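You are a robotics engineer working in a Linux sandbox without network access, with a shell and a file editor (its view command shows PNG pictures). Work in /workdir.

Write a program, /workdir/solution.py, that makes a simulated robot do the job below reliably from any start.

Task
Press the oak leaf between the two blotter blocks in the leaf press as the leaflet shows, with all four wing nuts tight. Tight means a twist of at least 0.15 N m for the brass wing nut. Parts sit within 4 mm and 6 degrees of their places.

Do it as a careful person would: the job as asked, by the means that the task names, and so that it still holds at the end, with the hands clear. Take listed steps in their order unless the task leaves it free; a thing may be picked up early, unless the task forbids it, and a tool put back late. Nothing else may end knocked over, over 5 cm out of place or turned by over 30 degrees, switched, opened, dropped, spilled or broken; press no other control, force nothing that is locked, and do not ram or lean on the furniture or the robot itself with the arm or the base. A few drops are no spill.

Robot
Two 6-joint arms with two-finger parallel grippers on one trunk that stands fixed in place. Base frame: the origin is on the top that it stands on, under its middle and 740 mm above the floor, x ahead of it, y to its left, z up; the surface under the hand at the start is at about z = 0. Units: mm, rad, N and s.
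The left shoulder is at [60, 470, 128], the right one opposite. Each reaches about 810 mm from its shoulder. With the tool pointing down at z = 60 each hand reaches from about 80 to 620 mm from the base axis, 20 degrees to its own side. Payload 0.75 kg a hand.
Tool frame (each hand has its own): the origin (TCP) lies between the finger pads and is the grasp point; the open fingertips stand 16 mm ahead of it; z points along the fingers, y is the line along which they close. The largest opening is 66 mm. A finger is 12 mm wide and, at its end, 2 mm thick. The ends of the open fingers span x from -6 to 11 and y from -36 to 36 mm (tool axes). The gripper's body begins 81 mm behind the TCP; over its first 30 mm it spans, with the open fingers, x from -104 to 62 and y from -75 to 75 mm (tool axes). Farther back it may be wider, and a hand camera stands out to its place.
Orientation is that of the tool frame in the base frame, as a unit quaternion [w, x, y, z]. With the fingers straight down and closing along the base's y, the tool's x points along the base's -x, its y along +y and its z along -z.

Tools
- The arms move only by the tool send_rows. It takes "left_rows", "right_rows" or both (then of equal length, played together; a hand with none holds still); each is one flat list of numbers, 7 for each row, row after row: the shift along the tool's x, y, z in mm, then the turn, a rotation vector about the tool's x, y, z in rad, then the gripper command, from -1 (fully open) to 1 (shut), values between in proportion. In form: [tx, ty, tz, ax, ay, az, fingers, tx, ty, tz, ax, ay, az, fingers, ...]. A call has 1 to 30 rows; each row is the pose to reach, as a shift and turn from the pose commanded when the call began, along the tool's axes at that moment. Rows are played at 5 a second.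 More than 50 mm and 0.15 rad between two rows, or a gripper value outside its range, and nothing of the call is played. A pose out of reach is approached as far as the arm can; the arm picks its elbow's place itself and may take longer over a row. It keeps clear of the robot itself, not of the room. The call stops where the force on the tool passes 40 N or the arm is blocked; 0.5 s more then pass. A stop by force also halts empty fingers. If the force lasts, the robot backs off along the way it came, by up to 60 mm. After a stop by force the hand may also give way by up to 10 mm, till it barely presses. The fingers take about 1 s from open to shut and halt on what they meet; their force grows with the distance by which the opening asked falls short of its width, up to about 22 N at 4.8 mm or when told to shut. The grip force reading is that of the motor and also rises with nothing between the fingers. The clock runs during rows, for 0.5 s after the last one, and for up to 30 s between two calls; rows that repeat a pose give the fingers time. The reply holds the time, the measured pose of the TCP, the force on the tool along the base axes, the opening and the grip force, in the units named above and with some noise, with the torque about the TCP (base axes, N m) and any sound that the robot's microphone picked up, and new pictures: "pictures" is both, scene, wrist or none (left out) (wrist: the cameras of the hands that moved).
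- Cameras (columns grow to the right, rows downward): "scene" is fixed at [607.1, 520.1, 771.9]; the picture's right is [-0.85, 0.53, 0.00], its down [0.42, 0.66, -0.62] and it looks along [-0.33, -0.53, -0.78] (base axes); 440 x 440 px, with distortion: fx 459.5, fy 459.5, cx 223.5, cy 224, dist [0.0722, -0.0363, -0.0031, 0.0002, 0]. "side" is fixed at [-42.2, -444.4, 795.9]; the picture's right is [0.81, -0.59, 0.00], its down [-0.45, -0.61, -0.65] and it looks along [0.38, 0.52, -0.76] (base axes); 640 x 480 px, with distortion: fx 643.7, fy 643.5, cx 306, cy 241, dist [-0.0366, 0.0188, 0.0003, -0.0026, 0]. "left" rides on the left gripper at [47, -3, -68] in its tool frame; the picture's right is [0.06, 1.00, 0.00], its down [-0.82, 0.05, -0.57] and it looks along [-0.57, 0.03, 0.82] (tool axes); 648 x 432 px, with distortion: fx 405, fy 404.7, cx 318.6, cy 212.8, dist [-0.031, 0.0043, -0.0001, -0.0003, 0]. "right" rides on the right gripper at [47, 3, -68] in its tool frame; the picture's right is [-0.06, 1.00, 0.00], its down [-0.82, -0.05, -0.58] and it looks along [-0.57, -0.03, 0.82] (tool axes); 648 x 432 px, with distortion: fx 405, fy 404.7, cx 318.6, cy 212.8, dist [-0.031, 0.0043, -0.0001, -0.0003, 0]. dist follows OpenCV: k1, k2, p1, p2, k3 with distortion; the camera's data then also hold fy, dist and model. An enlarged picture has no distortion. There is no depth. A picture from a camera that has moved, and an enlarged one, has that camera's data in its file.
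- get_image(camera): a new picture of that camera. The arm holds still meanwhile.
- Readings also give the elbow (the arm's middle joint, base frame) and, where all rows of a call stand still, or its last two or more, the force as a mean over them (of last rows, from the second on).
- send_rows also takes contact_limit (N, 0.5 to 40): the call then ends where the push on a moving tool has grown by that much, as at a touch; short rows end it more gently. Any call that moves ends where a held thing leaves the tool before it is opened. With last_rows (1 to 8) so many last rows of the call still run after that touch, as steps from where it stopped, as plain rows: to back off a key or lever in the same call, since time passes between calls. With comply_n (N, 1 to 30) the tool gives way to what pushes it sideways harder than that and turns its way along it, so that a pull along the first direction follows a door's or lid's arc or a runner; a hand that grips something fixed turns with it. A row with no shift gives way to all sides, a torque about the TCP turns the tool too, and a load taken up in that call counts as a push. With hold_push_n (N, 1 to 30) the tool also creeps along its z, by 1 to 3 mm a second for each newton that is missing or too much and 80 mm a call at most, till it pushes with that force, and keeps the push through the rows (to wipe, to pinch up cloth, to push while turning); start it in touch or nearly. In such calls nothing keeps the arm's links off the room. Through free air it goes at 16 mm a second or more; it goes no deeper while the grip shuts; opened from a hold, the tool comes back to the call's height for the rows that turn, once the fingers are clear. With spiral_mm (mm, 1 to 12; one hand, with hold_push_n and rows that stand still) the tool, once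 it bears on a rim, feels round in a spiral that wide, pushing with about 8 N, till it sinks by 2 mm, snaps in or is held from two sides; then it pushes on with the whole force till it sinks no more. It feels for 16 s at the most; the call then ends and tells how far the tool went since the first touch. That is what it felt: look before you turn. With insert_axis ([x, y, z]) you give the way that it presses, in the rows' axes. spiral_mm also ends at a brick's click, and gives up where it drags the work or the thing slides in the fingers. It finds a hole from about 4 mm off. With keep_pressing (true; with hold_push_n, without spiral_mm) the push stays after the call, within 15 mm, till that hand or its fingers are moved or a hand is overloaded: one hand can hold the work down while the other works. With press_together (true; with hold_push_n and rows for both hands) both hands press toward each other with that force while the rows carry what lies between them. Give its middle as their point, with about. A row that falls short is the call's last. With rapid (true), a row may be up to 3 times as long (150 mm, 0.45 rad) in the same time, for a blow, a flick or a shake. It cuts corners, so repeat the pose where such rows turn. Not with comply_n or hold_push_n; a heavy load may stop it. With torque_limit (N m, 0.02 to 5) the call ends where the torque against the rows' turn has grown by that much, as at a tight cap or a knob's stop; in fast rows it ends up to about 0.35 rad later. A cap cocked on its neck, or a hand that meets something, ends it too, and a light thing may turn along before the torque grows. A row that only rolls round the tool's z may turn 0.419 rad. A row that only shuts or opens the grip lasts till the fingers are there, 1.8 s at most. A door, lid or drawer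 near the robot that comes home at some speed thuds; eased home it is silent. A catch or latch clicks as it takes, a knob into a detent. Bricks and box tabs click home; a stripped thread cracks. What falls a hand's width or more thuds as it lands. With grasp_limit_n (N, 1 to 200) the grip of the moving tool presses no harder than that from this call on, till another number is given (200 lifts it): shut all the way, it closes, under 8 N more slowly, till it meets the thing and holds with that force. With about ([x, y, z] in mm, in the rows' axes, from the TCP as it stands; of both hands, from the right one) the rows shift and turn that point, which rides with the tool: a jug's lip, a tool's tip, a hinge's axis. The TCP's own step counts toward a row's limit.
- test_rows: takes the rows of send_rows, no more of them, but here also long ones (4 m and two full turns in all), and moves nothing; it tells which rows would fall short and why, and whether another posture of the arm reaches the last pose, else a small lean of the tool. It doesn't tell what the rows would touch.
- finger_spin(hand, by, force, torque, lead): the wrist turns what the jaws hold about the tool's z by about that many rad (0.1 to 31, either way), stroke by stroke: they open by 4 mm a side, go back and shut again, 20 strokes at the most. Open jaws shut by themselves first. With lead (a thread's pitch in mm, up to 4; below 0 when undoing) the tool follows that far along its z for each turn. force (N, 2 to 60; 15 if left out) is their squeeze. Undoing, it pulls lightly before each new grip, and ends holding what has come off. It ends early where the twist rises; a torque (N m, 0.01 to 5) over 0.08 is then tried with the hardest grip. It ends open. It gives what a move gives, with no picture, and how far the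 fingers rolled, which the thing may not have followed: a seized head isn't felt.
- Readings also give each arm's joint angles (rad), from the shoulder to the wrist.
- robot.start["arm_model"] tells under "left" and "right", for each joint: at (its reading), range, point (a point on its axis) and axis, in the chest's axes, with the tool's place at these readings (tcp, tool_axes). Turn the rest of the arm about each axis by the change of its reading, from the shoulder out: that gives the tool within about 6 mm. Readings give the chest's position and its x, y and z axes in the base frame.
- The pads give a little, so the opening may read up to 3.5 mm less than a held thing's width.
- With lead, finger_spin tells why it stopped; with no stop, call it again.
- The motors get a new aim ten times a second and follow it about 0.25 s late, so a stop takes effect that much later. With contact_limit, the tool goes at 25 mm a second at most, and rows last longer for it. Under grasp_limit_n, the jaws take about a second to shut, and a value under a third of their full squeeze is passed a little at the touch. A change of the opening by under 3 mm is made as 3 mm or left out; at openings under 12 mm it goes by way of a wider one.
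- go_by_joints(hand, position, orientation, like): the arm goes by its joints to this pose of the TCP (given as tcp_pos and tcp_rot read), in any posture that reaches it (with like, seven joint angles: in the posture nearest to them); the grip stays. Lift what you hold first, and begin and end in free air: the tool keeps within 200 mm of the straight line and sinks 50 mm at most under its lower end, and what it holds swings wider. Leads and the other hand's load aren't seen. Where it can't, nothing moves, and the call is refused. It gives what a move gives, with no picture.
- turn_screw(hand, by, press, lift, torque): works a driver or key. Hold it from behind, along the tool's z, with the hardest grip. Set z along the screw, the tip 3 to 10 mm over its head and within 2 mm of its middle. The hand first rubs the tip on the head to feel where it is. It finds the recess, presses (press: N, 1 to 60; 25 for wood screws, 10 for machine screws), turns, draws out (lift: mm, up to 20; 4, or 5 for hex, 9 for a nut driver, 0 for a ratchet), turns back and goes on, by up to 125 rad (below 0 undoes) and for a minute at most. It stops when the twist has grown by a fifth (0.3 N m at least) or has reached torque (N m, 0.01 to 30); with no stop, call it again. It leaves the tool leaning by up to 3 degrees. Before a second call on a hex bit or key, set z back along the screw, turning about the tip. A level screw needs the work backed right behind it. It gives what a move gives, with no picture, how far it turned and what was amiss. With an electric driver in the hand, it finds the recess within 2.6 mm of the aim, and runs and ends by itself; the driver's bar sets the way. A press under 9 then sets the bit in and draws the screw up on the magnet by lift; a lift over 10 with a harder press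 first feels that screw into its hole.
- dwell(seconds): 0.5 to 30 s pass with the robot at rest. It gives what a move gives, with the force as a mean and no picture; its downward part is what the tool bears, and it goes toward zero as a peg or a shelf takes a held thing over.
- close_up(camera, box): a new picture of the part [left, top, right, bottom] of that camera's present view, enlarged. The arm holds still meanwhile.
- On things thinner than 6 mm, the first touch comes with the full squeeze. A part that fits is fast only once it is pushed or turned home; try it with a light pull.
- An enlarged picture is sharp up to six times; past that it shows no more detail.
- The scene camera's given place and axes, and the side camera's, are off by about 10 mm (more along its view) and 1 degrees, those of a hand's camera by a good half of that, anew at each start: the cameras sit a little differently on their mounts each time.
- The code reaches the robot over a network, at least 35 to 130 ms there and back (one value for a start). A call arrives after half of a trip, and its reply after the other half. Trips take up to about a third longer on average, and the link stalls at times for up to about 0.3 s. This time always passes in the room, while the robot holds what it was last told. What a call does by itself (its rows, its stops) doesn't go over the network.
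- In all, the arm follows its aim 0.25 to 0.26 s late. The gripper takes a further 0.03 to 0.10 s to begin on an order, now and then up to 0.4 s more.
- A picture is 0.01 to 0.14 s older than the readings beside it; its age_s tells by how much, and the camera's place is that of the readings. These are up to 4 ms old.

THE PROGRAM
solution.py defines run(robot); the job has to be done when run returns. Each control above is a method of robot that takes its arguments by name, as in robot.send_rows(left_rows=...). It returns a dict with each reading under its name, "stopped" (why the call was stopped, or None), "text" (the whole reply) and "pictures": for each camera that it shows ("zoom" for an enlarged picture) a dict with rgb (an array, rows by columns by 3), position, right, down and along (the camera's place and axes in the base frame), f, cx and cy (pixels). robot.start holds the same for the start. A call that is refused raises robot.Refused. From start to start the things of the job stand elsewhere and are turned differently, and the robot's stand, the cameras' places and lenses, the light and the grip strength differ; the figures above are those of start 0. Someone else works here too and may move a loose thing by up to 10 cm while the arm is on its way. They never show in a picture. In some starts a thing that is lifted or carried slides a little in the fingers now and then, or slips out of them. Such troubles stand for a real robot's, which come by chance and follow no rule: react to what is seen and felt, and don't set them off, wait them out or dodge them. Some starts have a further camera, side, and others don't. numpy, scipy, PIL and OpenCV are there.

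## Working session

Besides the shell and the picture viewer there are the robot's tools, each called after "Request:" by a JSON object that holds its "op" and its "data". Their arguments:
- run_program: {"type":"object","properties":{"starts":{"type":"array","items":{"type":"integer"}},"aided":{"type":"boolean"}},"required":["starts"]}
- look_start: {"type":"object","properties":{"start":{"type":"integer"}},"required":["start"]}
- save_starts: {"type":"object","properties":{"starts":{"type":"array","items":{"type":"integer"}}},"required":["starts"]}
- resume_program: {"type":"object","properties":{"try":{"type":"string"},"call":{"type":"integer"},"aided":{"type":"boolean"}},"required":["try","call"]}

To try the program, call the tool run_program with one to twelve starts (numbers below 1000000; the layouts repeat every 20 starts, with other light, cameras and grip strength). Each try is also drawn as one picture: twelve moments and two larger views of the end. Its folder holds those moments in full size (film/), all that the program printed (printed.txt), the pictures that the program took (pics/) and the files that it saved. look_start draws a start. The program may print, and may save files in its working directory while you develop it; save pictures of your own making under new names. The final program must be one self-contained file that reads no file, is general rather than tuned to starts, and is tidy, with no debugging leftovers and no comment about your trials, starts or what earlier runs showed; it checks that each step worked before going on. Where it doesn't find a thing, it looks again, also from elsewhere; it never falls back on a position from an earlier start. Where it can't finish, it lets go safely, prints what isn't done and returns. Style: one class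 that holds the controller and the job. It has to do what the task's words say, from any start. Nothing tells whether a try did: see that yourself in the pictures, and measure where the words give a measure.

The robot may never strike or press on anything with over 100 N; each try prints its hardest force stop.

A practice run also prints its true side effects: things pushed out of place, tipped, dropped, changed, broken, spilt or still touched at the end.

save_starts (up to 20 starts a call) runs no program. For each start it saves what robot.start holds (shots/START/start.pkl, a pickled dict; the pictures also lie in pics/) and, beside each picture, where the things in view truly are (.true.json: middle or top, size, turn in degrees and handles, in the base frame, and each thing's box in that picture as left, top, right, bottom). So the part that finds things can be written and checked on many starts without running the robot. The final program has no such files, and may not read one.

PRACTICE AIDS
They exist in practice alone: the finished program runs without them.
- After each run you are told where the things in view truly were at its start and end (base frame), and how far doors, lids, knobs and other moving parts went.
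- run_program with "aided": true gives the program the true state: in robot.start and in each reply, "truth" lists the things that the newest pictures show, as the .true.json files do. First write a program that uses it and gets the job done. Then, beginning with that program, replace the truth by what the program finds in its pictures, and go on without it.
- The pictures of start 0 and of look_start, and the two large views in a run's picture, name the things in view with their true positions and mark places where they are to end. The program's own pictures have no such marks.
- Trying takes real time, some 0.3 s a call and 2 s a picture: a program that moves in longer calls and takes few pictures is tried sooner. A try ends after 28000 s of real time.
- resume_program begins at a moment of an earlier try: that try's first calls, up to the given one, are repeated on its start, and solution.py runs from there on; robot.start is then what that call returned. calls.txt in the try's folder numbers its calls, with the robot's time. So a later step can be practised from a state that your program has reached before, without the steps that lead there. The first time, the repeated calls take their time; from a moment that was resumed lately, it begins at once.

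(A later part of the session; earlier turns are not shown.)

```bash
cd /workdir && cat p6_job.py
```

```text
    # --------------------------------------------------------------------------- handling

    def over_press(self, points):
        return (abs(apply(inv(self.base), points)[..., :2]) < [105, 55]).all(-1)

    def floor(self, point):
        """The height of what lies under a point."""
        return self.top()[2, 3] if self.over_press(point) else BOARD_TOP

    def holds(self, arm, slack=0):
        """Whether the fingers are as far apart as their load is wide."""
        grip = arm.load.grip
        return max(0 if grip.rough else grip.width - 5.5 - slack, .8) < arm.gap < grip.width + 3

    def take(self, arm, part, grip):
        """Pick up a part, with the hand in front of it."""
        self.set_gap(arm, grip.opening)
        self.move(arm, part.T @ grip.T @ shift(z=-14))
        self.approach(arm, part.T @ grip.T, .7)
        if grip.push:
            self.send(arm, [inverse(arm, forward(arm, arm.command) @ shift(z=grip.push), arm.command)] * 3)
        LOG(" at", untwist(inv(part.T @ grip.T) @ self.tool(arm))[:3])
        self.set_gap(arm, SHUT, grasp_limit_n=part.squeeze)
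        part.grip, part.held, arm.load = grip, inv(self.tool(arm)) @ part.T, part
        LOG(" gap", arm.gap, grip.width)
        if not self.holds(arm):
            arm.load = None
            raise Trouble(f"the fingers missed the {part.name}")
        self.lift(arm, 22)

    def inspect(self, arm):
        """Measure how the load sits in the fingers, and return the view of all else."""
        view, part = self.look(arm), arm.load
        guess = view.tool @ part.held
        found = best(fit([view], part.model, guess, [3, 3, 2, .06, .06, .06], WIDE, shift(x, y) @ guess)
                     for x, y in product((-3, 0, 3), repeat=2))
        LOG(" held", part.name, round(found.share, 2), untwist(inv(guess) @ found.T) * [1, 1, 1, 57, 57, 57], arm.gap)
        if found.share < .35 or not self.holds(arm, 4):
            raise Trouble(f"the {part.name} has slipped")
        part.held = inv(view.tool) @ found.T
        return hide(view, apply(found.T, part.points))

    def release(self, arm, height, back=0):
        """Open the fingers a little, draw them back and take the hand up."""
        arm.load = None
        gap = arm.gap
        for more in (4.5, 11):  # in two steps, as a light part may spring aside
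            self.set_gap(arm, min(gap + more, OPEN), grasp_limit_n=200)
        if back:
            self.move(arm, self.tool(arm) @ shift(z=-back), speed=.3)
        self.lift(arm, 12, .3)
        self.lift(arm, height - 12, 1)

    def put_back(self, arm):
        """Put the load back where it was taken, unless it is a nut that sits on its stud."""
        part, T = arm.load, self.tool(arm)
        if not self.holds(arm, 8):
            way = (part.T - T)[:2, 3]  # the hand went on a little after it lost the part
            part.T = shift(*T[:2, 3] + way * 45 / max(norm(way), 45), BASE_TOP)
            self.fallen += [part.T[:3, 3]] * (part.model is nut_model)
        elif all(norm(T[:3, 3] - self.tip(stud)) > 32 for stud in self.mounted):
            self.lift(arm, max(130 - T[2, 3], 5))
            self.cross(arm, shift(z=25) @ part.T @ inv(part.held))
            with suppress(Trouble):
                self.approach(arm, shift(z=2) @ part.T @ inv(part.held), 1)
            self.anchor(arm)

    def withdraw(self):
        """Free the hands and take them away."""
        for arm in self.arms:
            if not arm.parked:
                self.anchor(arm)
                if arm.load:
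                    self.put_back(arm)
                self.release(arm, 40, 15)
                self.park(arm)

    def recover(self):
        """Free the hands, and look anew for what may have moved."""
        self.withdraw()
        self.loose = []
        if self.calibrated:
            with suppress(Trouble):  # a fallen part may cover it
                self.find_press(self.nearest(self.base[:3, 3]))

    # -------------------------------------------------------------------------- the press

    def fit_press(self, view, base):
        """Fit the press as it is now to a view, beginning with the base at this pose."""
        rise = inv(self.base) @ self.top()
        if self.closed():
            view = hide(view, *[apply(base @ T, NUT_POINTS) for T in self.mounted.values()])
            found = fit([view], plate_model, base @ rise, [5, 5, .2, .005, .005, .04], WIDE)
            found.T[2, 3] = self.top()[2, 3]
        else:
            view = hide(view, *[apply(base @ rise, box_points(74, 28, rise[2, 3]))] * bool(self.stack))
            found, rise = fit([view], base_model, base, [5, 5, 3, .01, .01, .04], WIDE), np.eye(4)
        found.T = levelled(found.T) @ inv(rise)
        return found

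    def refit_press(self, view, support=30):
        """Correct the press's pose by a view, and tell whether the view shows it well enough."""
        found = self.fit_press(view, self.base)
        LOG(" press", round(found.share, 2), round(found.support), untwist(inv(self.base) @ found.T)[[0, 1, 2, 5]] * [1, 1, 1, 57])
        shown = found.share > (.55 if self.closed() else .42) and found.support > support
        if shown:
            self.base = found.T
        return shown

    def find_press(self, arm):
        """Find the press again, which may have been moved."""
        model, z = (plate_model, self.top()[2, 3]) if self.closed() else (base_model, BASE_TOP)
        for place in [self.base[:2, 3]] + MIDDLE:
            view = self.overlook(arm, (*place, z), 270)
            fits = [self.fit_press(view, self.base)]
            if fits[0].share < .75:
                fits += [self.fit_press(view, shift(z=self.base[2, 3] - z) @ same_way(guess, self.base))
                         for guess in candidates(view, model, (*place, z), 4)]
            found = best(fits)
            moved = norm(found.T[:2, 3] - self.base[:2, 3])
            LOG(" find press", round(found.share, 2), round(found.support), show(found.T))
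            if found.share > (.6 if moved > 4 else .45) and found.support > 80:
                for part in self.stack:
                    part.T = found.T @ inv(self.base) @ part.T
                self.base, self.origin = found.T, found.T[:2, 3] if moved > 20 else self.origin
                return
        raise Trouble("the press was not found")

    # ------------------------------------------------------------------ finding flat parts

    def ranked(self, part, views, guesses, spread, share):
        """The fits to views that may be this part and not a thing like it, the likeliest first."""
        others = [self.base] + [other.T for other in self.parts
                                if other is not part and other.model is part.model and other.T is not None]
        near = (self.base if part.T is None else part.T)[:3, 3]
        whole = len(views) * sum(len(group[0]) for group in part.model(np.array([0, 0, 1e4])))
        fits = [fit(views, part.model, guess, spread, (32,) * (len(views) > 1) + WIDE[1:]) for guess in guesses]
        fits = [found for found in fits if found.share > share and found.support > .65 * share * whole
                and not any((abs(untwist(inv(same_way(T, found.T)) @ found.T))
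                             < [90, 12, 5.5, .2, .1, .2]).all() for T in others)]
        return sorted(fits, key=lambda found: norm(found.T[:3, 3] - near) / 1200 - found.support / whole)

    def find_level(self, part, view, place):
        """The pose of a flat part that lies level in a view, or None."""
        guesses = candidates(view, part.model, place, 4, part.period)
        fits = self.ranked(part, [view], guesses, [8, 8, 8, .04, .04, .08], .75)
        return levelled(fits[0].T) if fits else None

    def find_slanted(self, part, views, place):
        """The pose of a flat part that lies anyhow in two views, or None."""
        spread, guesses = [20, 20, 20, .3, .3, .2], []
        for view in views:
            poses = candidates(view, part.model, place, 4, part.period)
            poses += slanted_candidates(view, part.model, place, part.period)
            guesses += [found.T for found in self.ranked(part, [view], poses, spread, .35)[:8]]
        fits = self.ranked(part, views, guesses, spread, .55)
        LOG("  slanted", [(round(f.share, 2), round(f.support)) for f in fits])
        if not fits:
            return None
        return levelled(fits[0].T) if tilt_of(fits[0].T) < .05 else fits[0].T

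    def find(self, arm, part):
        """Search for a flat part, first where it was last seen."""
        places = [(x, y * arm.side, part.rest) for x, y in SIDE]
        if part.T is not None:
            places = [part.T[:3, 3], self.top()[:3, 3]] + places
        for place in places:
            view = self.overlook(arm, place, 300)
            T = None if self.doubt else self.find_level(part, view, place)
            if T is None:
                T = self.find_slanted(part, [view, self.overlook(arm, place, 300, view)], place)
            if T is not None:
                part.T, part.home = T, levelled(T) if part.home is None else part.home
                LOG(part.name, show(T))
                return
        raise Trouble(f"the {part.name} was not found")

    def take_stock(self):
        """See where the blotters and the leaf lie. The leaflet stands beyond them."""
        for part in self.parts[:3]:
            self.find(self.left, part)
            self.wall = max(self.wall, min(part.T[0, 3] + 65, 510))
        self.doubt = False

    # ---------------------------------------------------------------- handling flat parts

    def edge_grips(self, part, handles):
        """The grips across a flat part at these handles, each with how bad it is."""
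        for x, z, width in handles:
            ends = apply(part.T, [(x, width / 2, z), (x, -width / 2, z)])
            depth = np.clip(min(end[2] - self.floor(end) for end in ends) + 1, 2, part.depth)
            push = 5 * (part.model is leaf_model and depth < part.depth)
            for yaw in np.arange(0, 2 * np.pi, np.pi / 12 if part.model is plate_model else np.pi):
                for lean in np.radians([0, 10, -10, 20, -20, 30, -30, 38]):
                    yield (make_grip(grasp((x, 0, z), yaw, lean, depth, 4), width, push),
                           8 * abs(lean) + abs(np.sin(yaw)) + abs(x) / 15)

    def face_grips(self, part):
        """The grips on both faces of a flat part, over one of its long edges, each with how bad it is."""
        for (x, _, width), side in product(part.handles, (1, -1)):
            edge = shift(x, side * width / 2, -part.thickness / 2) @ turn(x=-side * np.pi / 2)
            for yaw, lean in product((0, np.pi), np.radians([0, 20, -20])):
                yield (make_grip(edge @ grasp((0, 0, 0), yaw, lean, 11), part.thickness, side=side),
                       2 + 4 * abs(lean) + abs(x) / 15)

    def plan_carry(self, arm, part):
        """The best grip and the best way round for a part on the stack, if it can go there at once."""
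        plans = []
        for grip, bad in self.edge_grips(part, part.handles[:1]):
            for place in (shift(z=part.thickness), level(0, 0, part.thickness, np.pi)):
                poses = [shift(z=z) @ T @ grip.T for T in (part.T, self.top() @ place) for z in (7, 40)]
                cost = bad + sum(strain(arm, T)[1] for T in poses)
                if cost < np.inf and all(self.room(T, 66, 0) > -3 for T in poses):
                    plans.append((cost, grip, place))
        return min(plans, key=lambda plan: plan[0])[1:] if plans else None

    def plan_rescue(self, arm, part):
        """The best grip for a part that lies badly, and the pose in which to let it go."""
        plans, half = [], part.points[:, 1].max()
        on_blotter = part.model is leaf_model and self.floor(part.T[:3, 3]) > BASE_TOP + 5
        grips = list(self.edge_grips(part, part.handles))
        for grip, bad in grips + list(self.face_grips(part)) * (part.model is not plate_model):
            poses = [part.T @ grip.T @ shift(z=-back) for back in (0, 10, 25, 45)]
            bad += sum(strain(arm, T)[1] for T in poses[::3]) + 4 * (np.pi - tilt_of(poses[0]))**2
            bad += 6 * sum(norm(grip.T[:3, 3] - point) < 12 for point in part.tried)
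            bad += 9 * (on_blotter and grip.opening > 56)  # the fingers would close on the blotter
            if bad == np.inf:
                continue
            bad += min(min(self.room(T, grip.opening, min(BOARD_TOP, part.T[2, 3] - part.thickness))
                           for T in poses) + 1, 0)**2 / 3
            for way in (np.eye(4), FLIP):
                goal = part.home @ way
                if grip.side:  # slanted, so that it falls flat on the stack
                    goal = (self.top() @ way @ shift(y=-grip.side * half) @ turn(x=grip.side * .65)
                            @ shift(0, grip.side * half, part.thickness))
                cost = bad + strain(arm, goal @ grip.T)[1]
                if cost < np.inf and self.room(shift(z=5) @ goal @ grip.T, grip.opening) > 0:
                    plans.append((cost, grip, goal))
        if not plans:
            raise Trouble(f"the {part.name} lies out of reach")
        LOG(" rescue", [(round(p[0], 1), p[1].side, round(p[1].T[0, 3])) for p in sorted(plans, key=lambda plan: plan[0])[:12:2]])
        return min(plans, key=lambda plan: plan[0])[1:]

    def fetch(self, arm, part, grip):
        """Pick up a flat part, after a close look unless that would show it edge on."""
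        part.tried.append(grip.T[:3, 3])
        self.travel(arm, part.T @ grip.T @ shift(z=-45))
        if not grip.side:
            found = fit([self.look(arm)], part.model, part.T, [5, 5, 2, .015, .015, .05], WIDE)
            LOG(" refit", round(found.share, 2), round(found.support), untwist(inv(part.T) @ found.T) * [1, 1, 1, 57, 57, 57])
            if found.share < (.6 if len(part.tried) < 3 else .4):
                raise Trouble(f"the {part.name} has moved")
            part.T = levelled(found.T) if tilt_of(part.T) < .01 else found.T
        self.take(arm, part, grip)
        part.tried = []

    def rescue(self, arm, part):
        """Take a part that has fallen or sits badly to where it can be gripped well."""
        grip, goal = self.plan_rescue(arm, part)
        self.fetch(arm, part, grip)
        part.T = goal
        self.lift(arm, 30)
        self.travel(arm, shift(z=30) @ goal @ inv(part.held))
        if not grip.side:
            with suppress(Trouble):  # as a part that hangs aslant has to be put down, too
                self.inspect(arm)
        self.approach(arm, shift(z=2) @ goal @ inv(part.held), 1)
        self.release(arm, 40, 25 * abs(grip.side))

    def check(self, arm, part):
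        """Look at a part that was put down, and add it to the stack if it sits well."""
        self.set_gap(arm, OPEN)
        view = self.look(arm)
        found = best(fit([view], part.model, part.T, [4, 4, 3, .01, .01, .05], reaches, part.T @ shift(y=y))
                     for y in (0, -4, 4) for reaches in (WIDE, WIDE[3:]))
        if not self.refit_press(hide(view, apply(found.T, part.points))):
            raise Trouble("the press is not where it was")
        error = untwist(inv(self.top() @ part.place) @ found.T)
        LOG(" check", round(found.share, 2), error[[0, 1, 2, 5]] * [1, 1, 1, 57])
        if found.share < .7 or norm(error[:2]) > min(2.3 + .5 * part.misses, 3.5) or abs(error[5]) > .07:
            part.misses += 1
            raise Trouble(f"the {part.name} does not sit in its place")
        self.stack.append(part)

    def review(self, arm):
        """Make sure that the uppermost part in the press still sits well."""
        if self.stack:
            self.find_press(arm)
            self.stack[-1].misses += 1
            self.check(arm, self.stack.pop())
        self.doubt = False

    def lay(self, arm, part):
        """Lay the blotter or leaf in the hand on the stack."""
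        over = shift(z=self.tip(0)[2] + 16 - self.top()[2, 3]) @ self.top() @ part.place @ inv(part.held)
        aside = self.base[:2, 1] * np.sign(self.base[:2, 1] @ (arm.shoulder - self.base[:3, 3])[:2])
        self.travel(arm, shift(*55 * aside) @ over)
        found = self.fit_press(self.inspect(arm), self.base)
        LOG(" aside", round(found.share, 2), round(found.support), untwist(inv(self.base) @ found.T)[[0, 1, 5]] * [1, 1, 57])
        if found.share < .4 or norm(found.T[:3, 3] - self.base[:3, 3]) > 8:
            raise Trouble("the press is not where it was")
        self.move(arm, over, shift(z=13) @ self.top() @ part.place @ inv(part.held), speed=.7)
        if not self.refit_press(self.inspect(arm)):
            raise Trouble("the press is not where it was")
        lowest = apply(inv(part.held), np.vstack(finger_solids(arm.gap)))[:, 2].min()
        goal = shift(z=2 + max(-lowest - part.thickness, 0)) @ self.top() @ part.place
        self.approach(arm, goal @ inv(part.held))
        LOG(" put", untwist(inv(goal) @ self.tool(arm) @ part.held) * [1, 1, 1, 57, 57, 57])
        part.T = self.top() @ part.place
        self.release(arm, 55)
        self.check(arm, part)

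    def close(self, arm, plate):
        """Lower the top plate in the hand over the studs."""
        def height():
            return (self.tool(arm) @ plate.held - seat)[2, 3]

        seat, studs = self.top() @ plate.place, self.tip(0)[2] - self.top()[2, 3]
        self.travel(arm, shift(z=studs + 16) @ seat @ inv(plate.held))
        self.inspect(arm)
        self.approach(arm, shift(z=studs + 5) @ seat @ inv(plate.held), .4)
        LOG(" over", untwist(inv(seat) @ self.tool(arm) @ plate.held) * [1, 1, 1, 57, 57, 57])
        self.lift(arm, -10, .15)
        LOG(" in", untwist(inv(seat) @ self.tool(arm) @ plate.held) * [1, 1, 1, 57, 57, 57])
        self.move(arm, shift(z=1.5) @ seat @ inv(plate.held), speed=.15)
        LOG(" seat", untwist(inv(seat) @ self.tool(arm) @ plate.held) * [1, 1, 1, 57, 57, 57])
        if 7 < height() < studs + 4:  # it rests on the studs, so feel round for them
            self.anchor(arm)
            self.play(arm, [[0, 0, 0, 0, 0, 0, SHUT]] * 3, hold_push_n=6, spiral_mm=6,
                      insert_axis=(-self.tool(arm)[2, :3]).tolist())
            self.anchor(arm)
            LOG(" felt", untwist(inv(seat) @ self.tool(arm) @ plate.held) * [1, 1, 1, 57, 57, 57])
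        if height() > 7:
            raise Trouble("the top plate did not go over the studs")
        plate.T = seat
        self.release(arm, 50)
        found = fit([self.overlook(arm, seat[:3, 3], 250)], plate_model, seat, [4, 4, 4, .04, .04, .04], WIDE)
        LOG(" plate", round(found.share, 2), untwist(inv(seat) @ found.T) * [1, 1, 1, 57, 57, 57])
        if found.share < .55 or not self.accept_plate(plate, found.T):
            raise Trouble("the top plate does not lie flat on the blotter")

    def accept_plate(self, plate, T):
        """Add the top plate to the stack if it lies flat on it at this pose, and tell whether it does."""
        T = same_way(T, self.base)
        error = untwist(inv(self.top() @ shift(z=plate.thickness)) @ T)
        if (abs(error) < [12, 12, 4, .06, .06, .1]).all():
            self.stack.append(plate)
            self.base = level(*T[:2, 3], self.base[2, 3], yaw_of(T))
        return self.closed()

    def add_part(self, part):
        """Take the next flat part a step further on its way into the press."""
        arm = self.right if part.model is plate_model else self.left
        if arm is self.right and not self.doubt:
            self.find_press(arm)
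        self.find(arm, part)
        if arm is self.right and self.accept_plate(part, part.T):
            return
        plan = self.plan_carry(arm, part)
        if plan is None or self.over_press(apply(part.T, part.points)).any() or tilt_of(part.T) > .5 or len(part.tried) > 1:
            self.doubt = True
            self.rescue(arm, part)
        elif self.doubt:
            self.review(arm)
        else:
            grip, part.place = plan
            self.fetch(arm, part, grip)
            (self.close if arm is self.right else self.lay)(arm, part)
```

```bash
cd /workdir && cat p7_nuts.py
```

```text
    # ------------------------------------------------------------------------------ reach

    def reach(self, arm, point):
        """How far the arm has to stretch to turn a nut at a point."""
        return stretch(arm, level(*point[:2], 97, 0) @ DOWN)

    def nearest(self, point):
        return min(self.arms, key=lambda arm: self.reach(arm, point))

    def arm_for(self, stud):
        """The arm that works at a stud: the right one, by the nuts, unless it is too far."""
        left, right = (self.reach(arm, self.tip(stud)) for arm in self.arms)
        return self.right if right < max(left, 578) else self.left

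    def farthest(self, base):
        return max(min(self.reach(arm, point) for arm in self.arms) for point in apply(base, STUDS))

    def pull(self):
        """The shift of the press that brings all its studs within reach, if one is needed."""
        if self.farthest(self.base) < 586 or len(self.mounted) == 4:
            return None
        shifts = [np.array([x, y, 0.]) for x, y in product(range(-42, 1, 2), range(-20, 21, 2))]
        shifts = [d for d in shifts if norm(self.base[:2, 3] + d[:2] - self.origin) < 41] + [np.zeros(3)]
        pull = min(shifts, key=lambda d: max(self.farthest(shift(*d) @ self.base) - 581, 0) + .05 * norm(d))
        return pull if norm(pull) > 5 else None

    def draw_near(self):
        """Pull the press a little towards the robot, by a stud."""
        pull, studs = self.pull(), [stud for stud in range(4) if stud not in self.mounted]
        stud = max(studs, key=lambda stud: pull @ self.tip(stud))
        point = self.tip(stud) * [1, 1, 0] + [0, 0, self.top()[2, 3] + 6]
        arm = self.nearest(point)
        grip = min((grasp(point, np.arctan2(d[1], d[0]), 0, 4) for d in (pull, -pull)),
                   key=lambda T: strain(arm, T)[1])
        LOG("pull", pull, stud, arm.name, self.farthest(self.base))
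        self.travel(arm, shift(z=50) @ grip)
        self.set_gap(arm, 30)
        self.approach(arm, grip, 1)
        self.set_gap(arm, SHUT, grasp_limit_n=200)
        if not 2 < arm.gap < 9:
            raise Trouble("the fingers missed the stud")
        goal = aim = shift(*pull) @ self.tool(arm)
        for _ in range(3):
            self.move(arm, aim, speed=.25)
            short = (goal[:3, 3] - self.tool(arm)[:3, 3]) * [1, 1, 0]
            LOG(" short", short)
            aim = shift(*short) @ aim
            if norm(short) < 3:
                break
        self.base = shift(*pull - short) @ self.base
        self.send(arm, [arm.q + droop(arm, arm.q)[0]] * 2)
        self.release(arm, 50)
        self.find_press(arm)

    # ------------------------------------------------------------------------- loose nuts

    def fit_nut(self, view, point, floor):
        """The pose of the nut that stands or lies near a point, if there is one."""
        guesses = solid_candidates(view, nut_model, point, nut_poses(*point[:2], floor), 10, 3)
        found = best(fit([view], nut_model, guess, [2, 2, 2, .15, .15, .15], (6, 4, 3, 3))
                     for score, guess in guesses if score > .55)
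        LOG(*(("  nut?", round(guesses[0][0], 2), round(found.share, 2), show(found.T)) if found else ()))
        if found is None or found.share < .65:
            return None
        return levelled(found.T) if tilt_of(found.T) < .2 else found.T

    def misses(self, nut):
        """How often the fingers came for a nut at this place in vain."""
        return sum(norm((T - nut.T)[:3, 3]) < 30 for T in self.missed)

    def note_nuts(self, view):
        """Note the nuts in a view that are not known yet, be they beside the press or on it."""
        top = self.top()
        view = hide(view, apply(top, np.vstack([circle(*ring) for ring in KNOB])),
                    *[apply(self.base @ T, NUT_POINTS) for T in self.mounted.values()])
        around = hide(view, apply(top, box_points(105, 55, top[2, 3] - BOARD_TOP)))
        for seen, floor in ((around, BOARD_TOP), (view, top[2, 3])):
            for point in [point for point in spots(seen, floor + 8) if self.floor(point) == floor][:10]:
                T = self.fit_nut(seen, point, floor)
                if T is None or any(norm((T - nut.T)[:2, 3]) < 15 for nut in self.loose):
                    continue
                stud = min(range(4), key=lambda stud: norm(T[:3, 3] - self.tip(stud)))
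                if tilt_of(T) > .1 or norm(T[:2, 3] - self.tip(stud)[:2]) > 6:
                    self.loose.append(make_nut(T))
                elif stud not in self.mounted:
                    self.mounted[stud], self.turned[stud] = inv(self.base) @ T, max(self.turned[stud], FIRST_TURN)

    def find_nuts(self):
        """Search until there is a nut to go on with, first where one fell."""
        places = [(self.nearest(place), place[:2]) for place in self.fallen]
        places += [(self.right, (x, -y)) for x, y in [(385, 230)] + SIDE]
        places += [(arm, place) for place in [self.base[:2, 3]] + MIDDLE for arm in self.arms]
        places += [(self.left, place) for place in SIDE]
        mounted = len(self.mounted)
        for arm, place in places:
            self.note_nuts(self.overlook(arm, (*place, BOARD_TOP), 270))
            self.fallen = self.fallen[1:]
            if len(self.mounted) > mounted or any(self.misses(nut) < 3 for nut in self.loose):
                return
        if not self.loose:
            raise Trouble("a wing nut was not found")

    def plan_pick(self, arm, T, grips):
        """The cost of the best of these grips on a nut at T, and that grip."""
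        plans = []
        for grip, bad in grips:
            tool = T @ grip.T
            lean = np.pi - tilt_of(tool)
            if lean < .65:
                q, awkward = strain(arm, tool)
                cost = bad + awkward + strain(arm, shift(z=30) @ tool)[1] + (lean / .4)**2 + .1 * abs(q - arm.q)[5]
                if cost < np.inf and self.room(tool, grip.opening, -1) > -2:
                    alike = sum(norm(untwist(inv(other) @ tool) / [30, 30, 30, .5, .5, .5]) < 1 for other in self.missed)
                    sight = np.linspace(T[:3, 3], apply(shift(z=32) @ tool, arm.camera[:3, 3]), 20)
                    hidden = any(point[2] < self.floor(point) for point in sight[1:])
                    plans.append((cost + 5 * alike + 15 * hidden, grip))
        return min(plans, key=lambda plan: plan[0], default=(np.inf, None))

    def needed(self):
        """The arms that have a stud left without a nut."""
        return [arm for arm in self.arms
                if any(self.arm_for(stud) is arm for stud in range(4) if stud not in self.mounted)]

    def plan_nut(self, nut):
        """The arm and the grip for a nut, and whether it can go on a stud with them."""
        for arm in self.needed() * int(tilt_of(nut.T) < .3 and self.misses(nut) < 3):
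            grip = self.plan_pick(arm, nut.T, tip_grips(nut.T, [0]))[1]
            if grip:
                return arm, grip, True
        plans = [(*self.plan_pick(arm, nut.T, tip_grips(nut.T) + rough_grips(nut.T)), arm) for arm in self.arms]
        _, grip, arm = min(plans, key=lambda plan: plan[0] + 2 * plan[2].parked)
        if not grip:
            raise Trouble("a wing nut lies out of reach")
        return arm, grip, False

    def pick_nut(self, nut):
        """Pick up a nut after a close look. Tell with which arm, and whether it can go on a stud."""
        for looks in range(4):
            arm, grip, ready = self.plan_nut(nut)
            overs = [shift(z=z) @ nut.T @ grip.T for z in (32, 45, 60)]
            over = next((T for T in overs if self.room(T, OPEN) > 2), overs[-1])
            if looks and norm(untwist(inv(self.tool(arm)) @ over) / [12, 12, 12, .3, .3, .3]) < 1:
                break
            self.travel(arm, over)
            self.set_gap(arm, OPEN)
            floor = apply(nut.T, NUT_POINTS)[:, 2].min()
            T = self.fit_nut(self.look(arm), np.r_[nut.T[:2, 3], floor + 8], floor)
            if T is None:
                self.missed.append(nut.T @ grip.T)
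                raise Trouble("a wing nut is not where it was")
            nut.T = same_way(T, nut.T)
        LOG(" pick", arm.name, ready, grip.rough, show(nut.T @ grip.T), grip.width)
        self.missed.append(nut.T @ grip.T)
        self.take(arm, nut, grip)
        self.missed.pop()
        return arm, ready

    def standing(self, nut, spot):
        """The ways to stand a nut at a spot: their cost, its pose when let go and its pose at rest."""
        rest = spot @ shift(z=BOSS_HEIGHT)
        onward = min(self.plan_pick(arm, rest, tip_grips(rest, [0]))[0] + 3 * (arm is self.right)
                     for arm in self.needed())
        return [(onward + (tilt / .15)**2, shift(z=BOSS_RADIUS * abs(np.sin(tilt))) @ rest @ turn(x=tilt), rest)
                for tilt in np.radians([0, 10, -10, 20, -20])] * (not nut.grip.rough)

    def lying(self, nut, spot):
        """Likewise, the way to put a nut down at a spot as it lay."""
        attitude = pose(rotation=nut.T[:3, :3])
        rest = spot @ shift(z=-apply(attitude, NUT_POINTS)[:, 2].min()) @ attitude
        onward = min(self.plan_pick(self.nearest(rest[:3, 3]), rest, tip_grips(rest))[0], 20)
        outward = abs((inv(self.top()) @ spot)[:2, 3] / [105, 55]).max()
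        return [(onward + 12 * outward, shift(z=2) @ rest, rest)]

    def plan_put(self, arm, nut):
        """The best pose in which to let the held nut go on the top plate, and its pose at rest."""
        for ways in (self.standing, self.lying):
            plans = []
            for (x, y), yaw in product(STAGES, np.arange(0, 2 * np.pi, np.pi / 12)):
                spot = self.top() @ level(x, y, 0, yaw)
                room = min(norm(spot[:2, 3] - top[:2]) - radius for top, radius in self.posts())
                for cost, goal, rest in ways(nut, spot) if room > 20 else []:
                    T = goal @ inv(nut.held)
                    cost += 30 / room + strain(arm, T)[1] + strain(arm, shift(z=30) @ T)[1]
                    if cost < np.inf and self.room(T, nut.grip.opening) > 1:
                        plans.append((cost, goal, rest))
            if plans:
                return min(plans, key=lambda plan: plan[0])[1:]
        raise Trouble("there is no room for a wing nut on the top plate")

    def stage_nut(self, arm, nut):
        """Put the nut in the hand on the top plate, wings up if the grip allows it."""
        if not nut.grip.rough:
            self.inspect(arm)
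        goal, rest = self.plan_put(arm, nut)
        LOG(" stand", show(goal), show(goal @ inv(nut.held)), strain(arm, goal @ inv(nut.held)))
        self.travel(arm, shift(z=25) @ goal @ inv(nut.held))
        if not nut.grip.rough:
            self.inspect(arm)
        self.approach(arm, goal @ inv(nut.held), 1)
        LOG(" put", untwist(inv(goal) @ self.tool(arm) @ nut.held) * [1, 1, 1, 57, 57, 57])
        self.release(arm, 40)
        self.loose.append(make_nut(rest))

    def add_nut(self):
        """Take the next nut a step further: put it on the top plate, or start it on a stud."""
        nut = max(self.loose, key=lambda nut: 3 * (nut.T[2, 3] > BASE_TOP) + tilt_of(nut.T) - 2 * self.misses(nut))
        LOG("nut", show(nut.T))
        self.loose = [other for other in self.loose if other is not nut]
        self.fallen.insert(0, nut.T[:3, 3])
        arm, ready = self.pick_nut(nut)
        self.fallen.pop(0)
        (self.start_nut if ready else self.stage_nut)(arm, nut)

    # ---------------------------------------------------------------------- nuts on studs

    def upright(self, arm, point, roll):
        """The tool's pose straight down at a point, with the last joint at this angle."""
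        T = shift(*point) @ DOWN
        return T @ turn(z=roll - strain(arm, T)[0][5])

    def over_stud(self, arm, tip, height):
        """The tool's pose with the held nut's foot this high over a stud, wound back for turning."""
        foot = apply(arm.load.held, [0, 0, -BOSS_HEIGHT])
        return self.upright(arm, tip + [0, 0, height], -2.6) @ shift(*-foot)

    def locate_stud(self, arm, stud):
        """Measure the tip of a stud from two places beside each other, with a nut in the hand."""
        over, views = self.over_stud(arm, self.tip(stud), 32), []
        for T in (over @ shift(x=-25), over):
            self.travel(arm, T)
            views.append(self.inspect(arm))
            self.refit_press(views[-1], 15)
        guess = shift(*self.tip(stud))
        found = best(fit(views, stud_model, guess, [3, 3, .25, .001, .001, .001], (10, 8, 6, 4, 3, 3),
                         shift(x, y) @ guess) for x, y in product((-3, 0, 3), repeat=2))
        LOG(" stud", stud, round(found.share, 2), found.T[:3, 3] - self.tip(stud))
        if found.share < .55:
            raise Trouble("the press is not where it was")
        return found.T[:3, 3]

    def start_nut(self, arm, nut):
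        """Set the nut in the hand on a stud and give it its first turn."""
        def foot():
            return apply(self.tool(arm) @ nut.held, [0, 0, -BOSS_HEIGHT]) - tip

        stud = max((stud for stud in range(4) if stud not in self.mounted and self.arm_for(stud) is arm),
                   key=lambda stud: self.reach(arm, self.tip(stud)))
        self.inspect(arm)
        for _ in range(4):
            tip = self.locate_stud(arm, stud)
            if tilt_of(nut.held @ DOWN) > .14:
                raise Trouble("a wing nut sits askew in the fingers")
            self.mounted[stud], self.turned[stud] = shift(*STUDS[stud, :2], STUD_HEIGHT + BOSS_HEIGHT - 2.5), 0
            self.sink(arm, self.over_stud(arm, tip, 0), 5, 4)
            if norm(foot()[:2]) < 2.2 and self.first_turn(arm, stud) and foot()[2] < 0 and norm(foot()[:2]) < 4.5:
                LOG(" rolled", foot(), arm.gap, self.turned[stud])
                self.mounted[stud] = self.mounted[stud] @ turn(z=yaw_of(inv(self.base) @ self.tool(arm) @ nut.held))
                self.release(arm, 25)
                return
            LOG(" not rolled", foot(), arm.gap, self.turned[stud])
            self.roll(arm, -2.9 - arm.q[5])
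            del self.mounted[stud]
            if not self.holds(arm, 4):
                raise Trouble("a wing nut has slipped")
            self.lift(arm, 25)
        raise Trouble("a wing nut does not go on its stud")

    def first_turn(self, arm, stud):
        """Turn the nut in the hand, which bears on a stud, and tell whether it turned freely."""
        before = arm.q[5]
        stopped = self.roll(arm, FIRST_TURN, .3, torque_limit=.2)
        self.turned[stud] = arm.q[5] - before
        with suppress(Trouble):  # pressing may have pushed the nut deep between the fingers
            self.inspect(arm)
        return not stopped

    def is_down(self, stud):
        """Whether the nut on a stud was last seen down at the top plate."""
        return (self.base @ self.mounted[stud])[2, 3] - BOSS_HEIGHT < self.top()[2, 3] + 3.7

    def sight_nut(self, arm, stud):
        """Measure the nut on a stud, which also tells where the press has slid to."""
        view, guess = self.look(arm), self.base @ self.mounted[stud]
        poses = [guess @ turn(z=yaw) for yaw in np.arange(-9, 9) * np.pi / 18]
        found = best(fit([view], nut_model, T, [3, 3, 3, .03, .03, .3], (10, 6, 4, 3, 3))
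                     for _, T in solid_candidates(view, nut_model, guess[:3, 3], poses, 8, 3))
        if found.share < .6 or tilt_of(found.T) > .1:
            LOG("  not seen", round(found.share, 2), untwist(inv(guess) @ found.T) * [1, 1, 1, 57, 57, 57])
            return False
        self.base = shift(*found.T[:2, 3] - guess[:2, 3]) @ self.base
        self.mounted[stud] = levelled(inv(self.base) @ found.T)
        self.turned[stud] -= yaw_of(inv(guess) @ found.T)
        LOG("  see", round(found.share, 2), untwist(inv(guess) @ found.T) * [1, 1, 1, 57, 57, 57], "high %.2f turned %.2f" % (found.T[2, 3] - 10 - self.top()[2, 3], self.turned[stud]))
        return True

    def spanner(self, arm, stud):
        """The tool's pose with a finger behind each wing of the nut on a stud, with room to turn it."""
        T = self.base @ self.mounted[stud]
        poses = [grasp(T[:3, 3], yaw_of(T) + yaw - .3, 0, -.5, 1) for yaw in (0, np.pi)]
        return min(poses, key=lambda T: abs(strain(arm, T)[0][5] + 1.2))

    def visit(self, stud):
        """Bring an open hand down around the nut on a stud, and tell which arm it is."""
        arm = self.arm_for(stud)
        for attempt in range(2):
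            if attempt:
                self.find_press(arm)
            self.travel(arm, shift(z=22) @ self.spanner(arm, stud))
            self.set_gap(arm, 48)
            if self.sight_nut(arm, stud):
                self.move(arm, shift(z=22) @ self.spanner(arm, stud))
                self.approach(arm, self.spanner(arm, stud), .6)
                if self.sight_nut(arm, stud):
                    return arm
                self.lift(arm, 30)
        del self.mounted[stud]
        raise Trouble("a wing nut is not on its stud")

    def feel_round(self, arm, angle):
        """Roll on in small steps, by this angle at most, and tell whether the twist rose to its goal."""
        twists = [0]
        while angle > 0 and np.mean(twists[-2:]) < TWIST:
            step = np.clip((TWIST + .05 - twists[-1]) / 4, .025, .1)
            if self.roll(arm, step):
                raise Trouble("the hand was stopped at a wing nut")
            angle -= step
            twists.append(arm.twist)
        LOG("  twists", len(twists), twists[-12:], arm.gap)
        return np.mean(twists[-2:]) >= TWIST

    def stroke(self, arm, stud, angle, feeling):
        """Push a nut's wings round with the fingers' edges, and tell whether the nut resisted."""
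        goal = self.spanner(arm, stud)
        if norm(untwist(inv(self.tool(arm)) @ goal) / [1.8, 1.8, 2.5, .1, .1, .1]) > 1:
            LOG("  centre", untwist(inv(self.tool(arm)) @ goal) * [1, 1, 1, 57, 57, 57])
            self.approach(arm, goal, .6)
        self.set_gap(arm, 20)
        if arm.gap > 22:
            raise Trouble("the fingers caught on a wing nut")
        before, angle = arm.q[5], min(angle + BACKLASH, 2.7 - arm.q[5])
        resisted = self.feel_round(arm, angle) if feeling else self.roll(arm, angle, .3, torque_limit=.15)
        angle = max(arm.q[5] - before - BACKLASH, 0)
        LOG("  turn %.2f" % angle, arm.gap, resisted, arm.twist)
        self.turned[stud] += angle
        self.mounted[stud] = shift(z=-PITCH * angle / (2 * np.pi)) @ self.mounted[stud] @ turn(z=-angle)
        self.roll(arm, -BACKLASH)
        self.set_gap(arm, 48)
        if not feeling:
            self.roll(arm, strain(arm, self.spanner(arm, stud))[0][5] - arm.q[5] - arm.offset[5])
        if not self.sight_nut(arm, stud):
            raise Trouble("a wing nut is not where it was")
        return resisted

    def run_down(self, stud):
        """Turn a nut down until it is just above the top plate, which a single nut would tip."""
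        arm, resisted = self.visit(stud), False
        for _ in range(14):
            if not resisted and self.turned[stud] < RUN_DOWN - .3:
                resisted = self.stroke(arm, stud, RUN_DOWN - self.turned[stud], False)
        self.lift(arm, 30)
        self.turned[stud] = RUN_DOWN
        if not resisted and not self.is_down(stud):
            self.loose.append(make_nut(self.base @ self.mounted.pop(stud)))
            self.turned[stud] = 0
            print("A wing nut has not taken the thread.")

    def tighten(self):
        """Turn the next nut, crosswise, a little further. If it gave way, the others are due again."""
        stud, self.rota = self.rota[0], self.rota[1:] + self.rota[:1]
        tight, self.tight = self.tight - {stud}, set()
        arm = self.visit(stud)
        before = self.turned[stud]
        resisted = self.stroke(arm, stud, 1.6, True)
        self.lift(arm, 30)
        LOG("  tighten", stud, "%.2f -> %.2f" % (before, self.turned[stud]), resisted)
        if resisted and self.is_down(stud):
            self.tight = {stud} | (tight if self.turned[stud] - before < .25 else set())

    # ---------------------------------------------------------------------------- the job

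    def next_step(self):
        """The step that is due, with its arguments, or None when the job is done."""
        if not self.calibrated:
            return self.survey,
        if any(part.home is None for part in self.parts[:3]):
            return self.take_stock,
        if self.pull() is not None:
            return self.draw_near,
        if not self.closed():
            return self.add_part, self.parts[len(self.stack)]
        for stud in self.mounted:
            if self.turned[stud] < RUN_DOWN - 3:
                return self.run_down, stud
        if len(self.mounted) < 4:
            return (self.add_nut if self.loose else self.find_nuts),
        if len(self.tight) < 4:
            return self.tighten,
        return None

    def undone(self):
        """What is left of the job, in words."""
        left = [f"the {part.name} is not in the press" for part in self.parts[len(self.stack):]]
        return left + [f"{4 - len(self.tight)} wing nuts are not tight"] * (len(self.tight) < 4)

    def run(self):
        """Do the steps in their order. After a step that did not work, recover and try again."""
        in_a_row = 0
        for _ in range(120):
            try:
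                if in_a_row:
                    self.recover()
                step = self.next_step()
                if step is None:
                    break
                self.checkpoint(step, in_a_row)
                step[0](*step[1:])
                in_a_row = 0
            except (Trouble, self.robot.Refused) as trouble:
                print("Trying again:", trouble)
                in_a_row, self.doubt = in_a_row + 1, True
                if in_a_row > 7:
                    break
        for _ in range(2):
            with suppress(Trouble, self.robot.Refused):
                self.withdraw()
        print("Not done: " + "; ".join(self.undone()) if self.undone() else "The leaf is pressed.")
```

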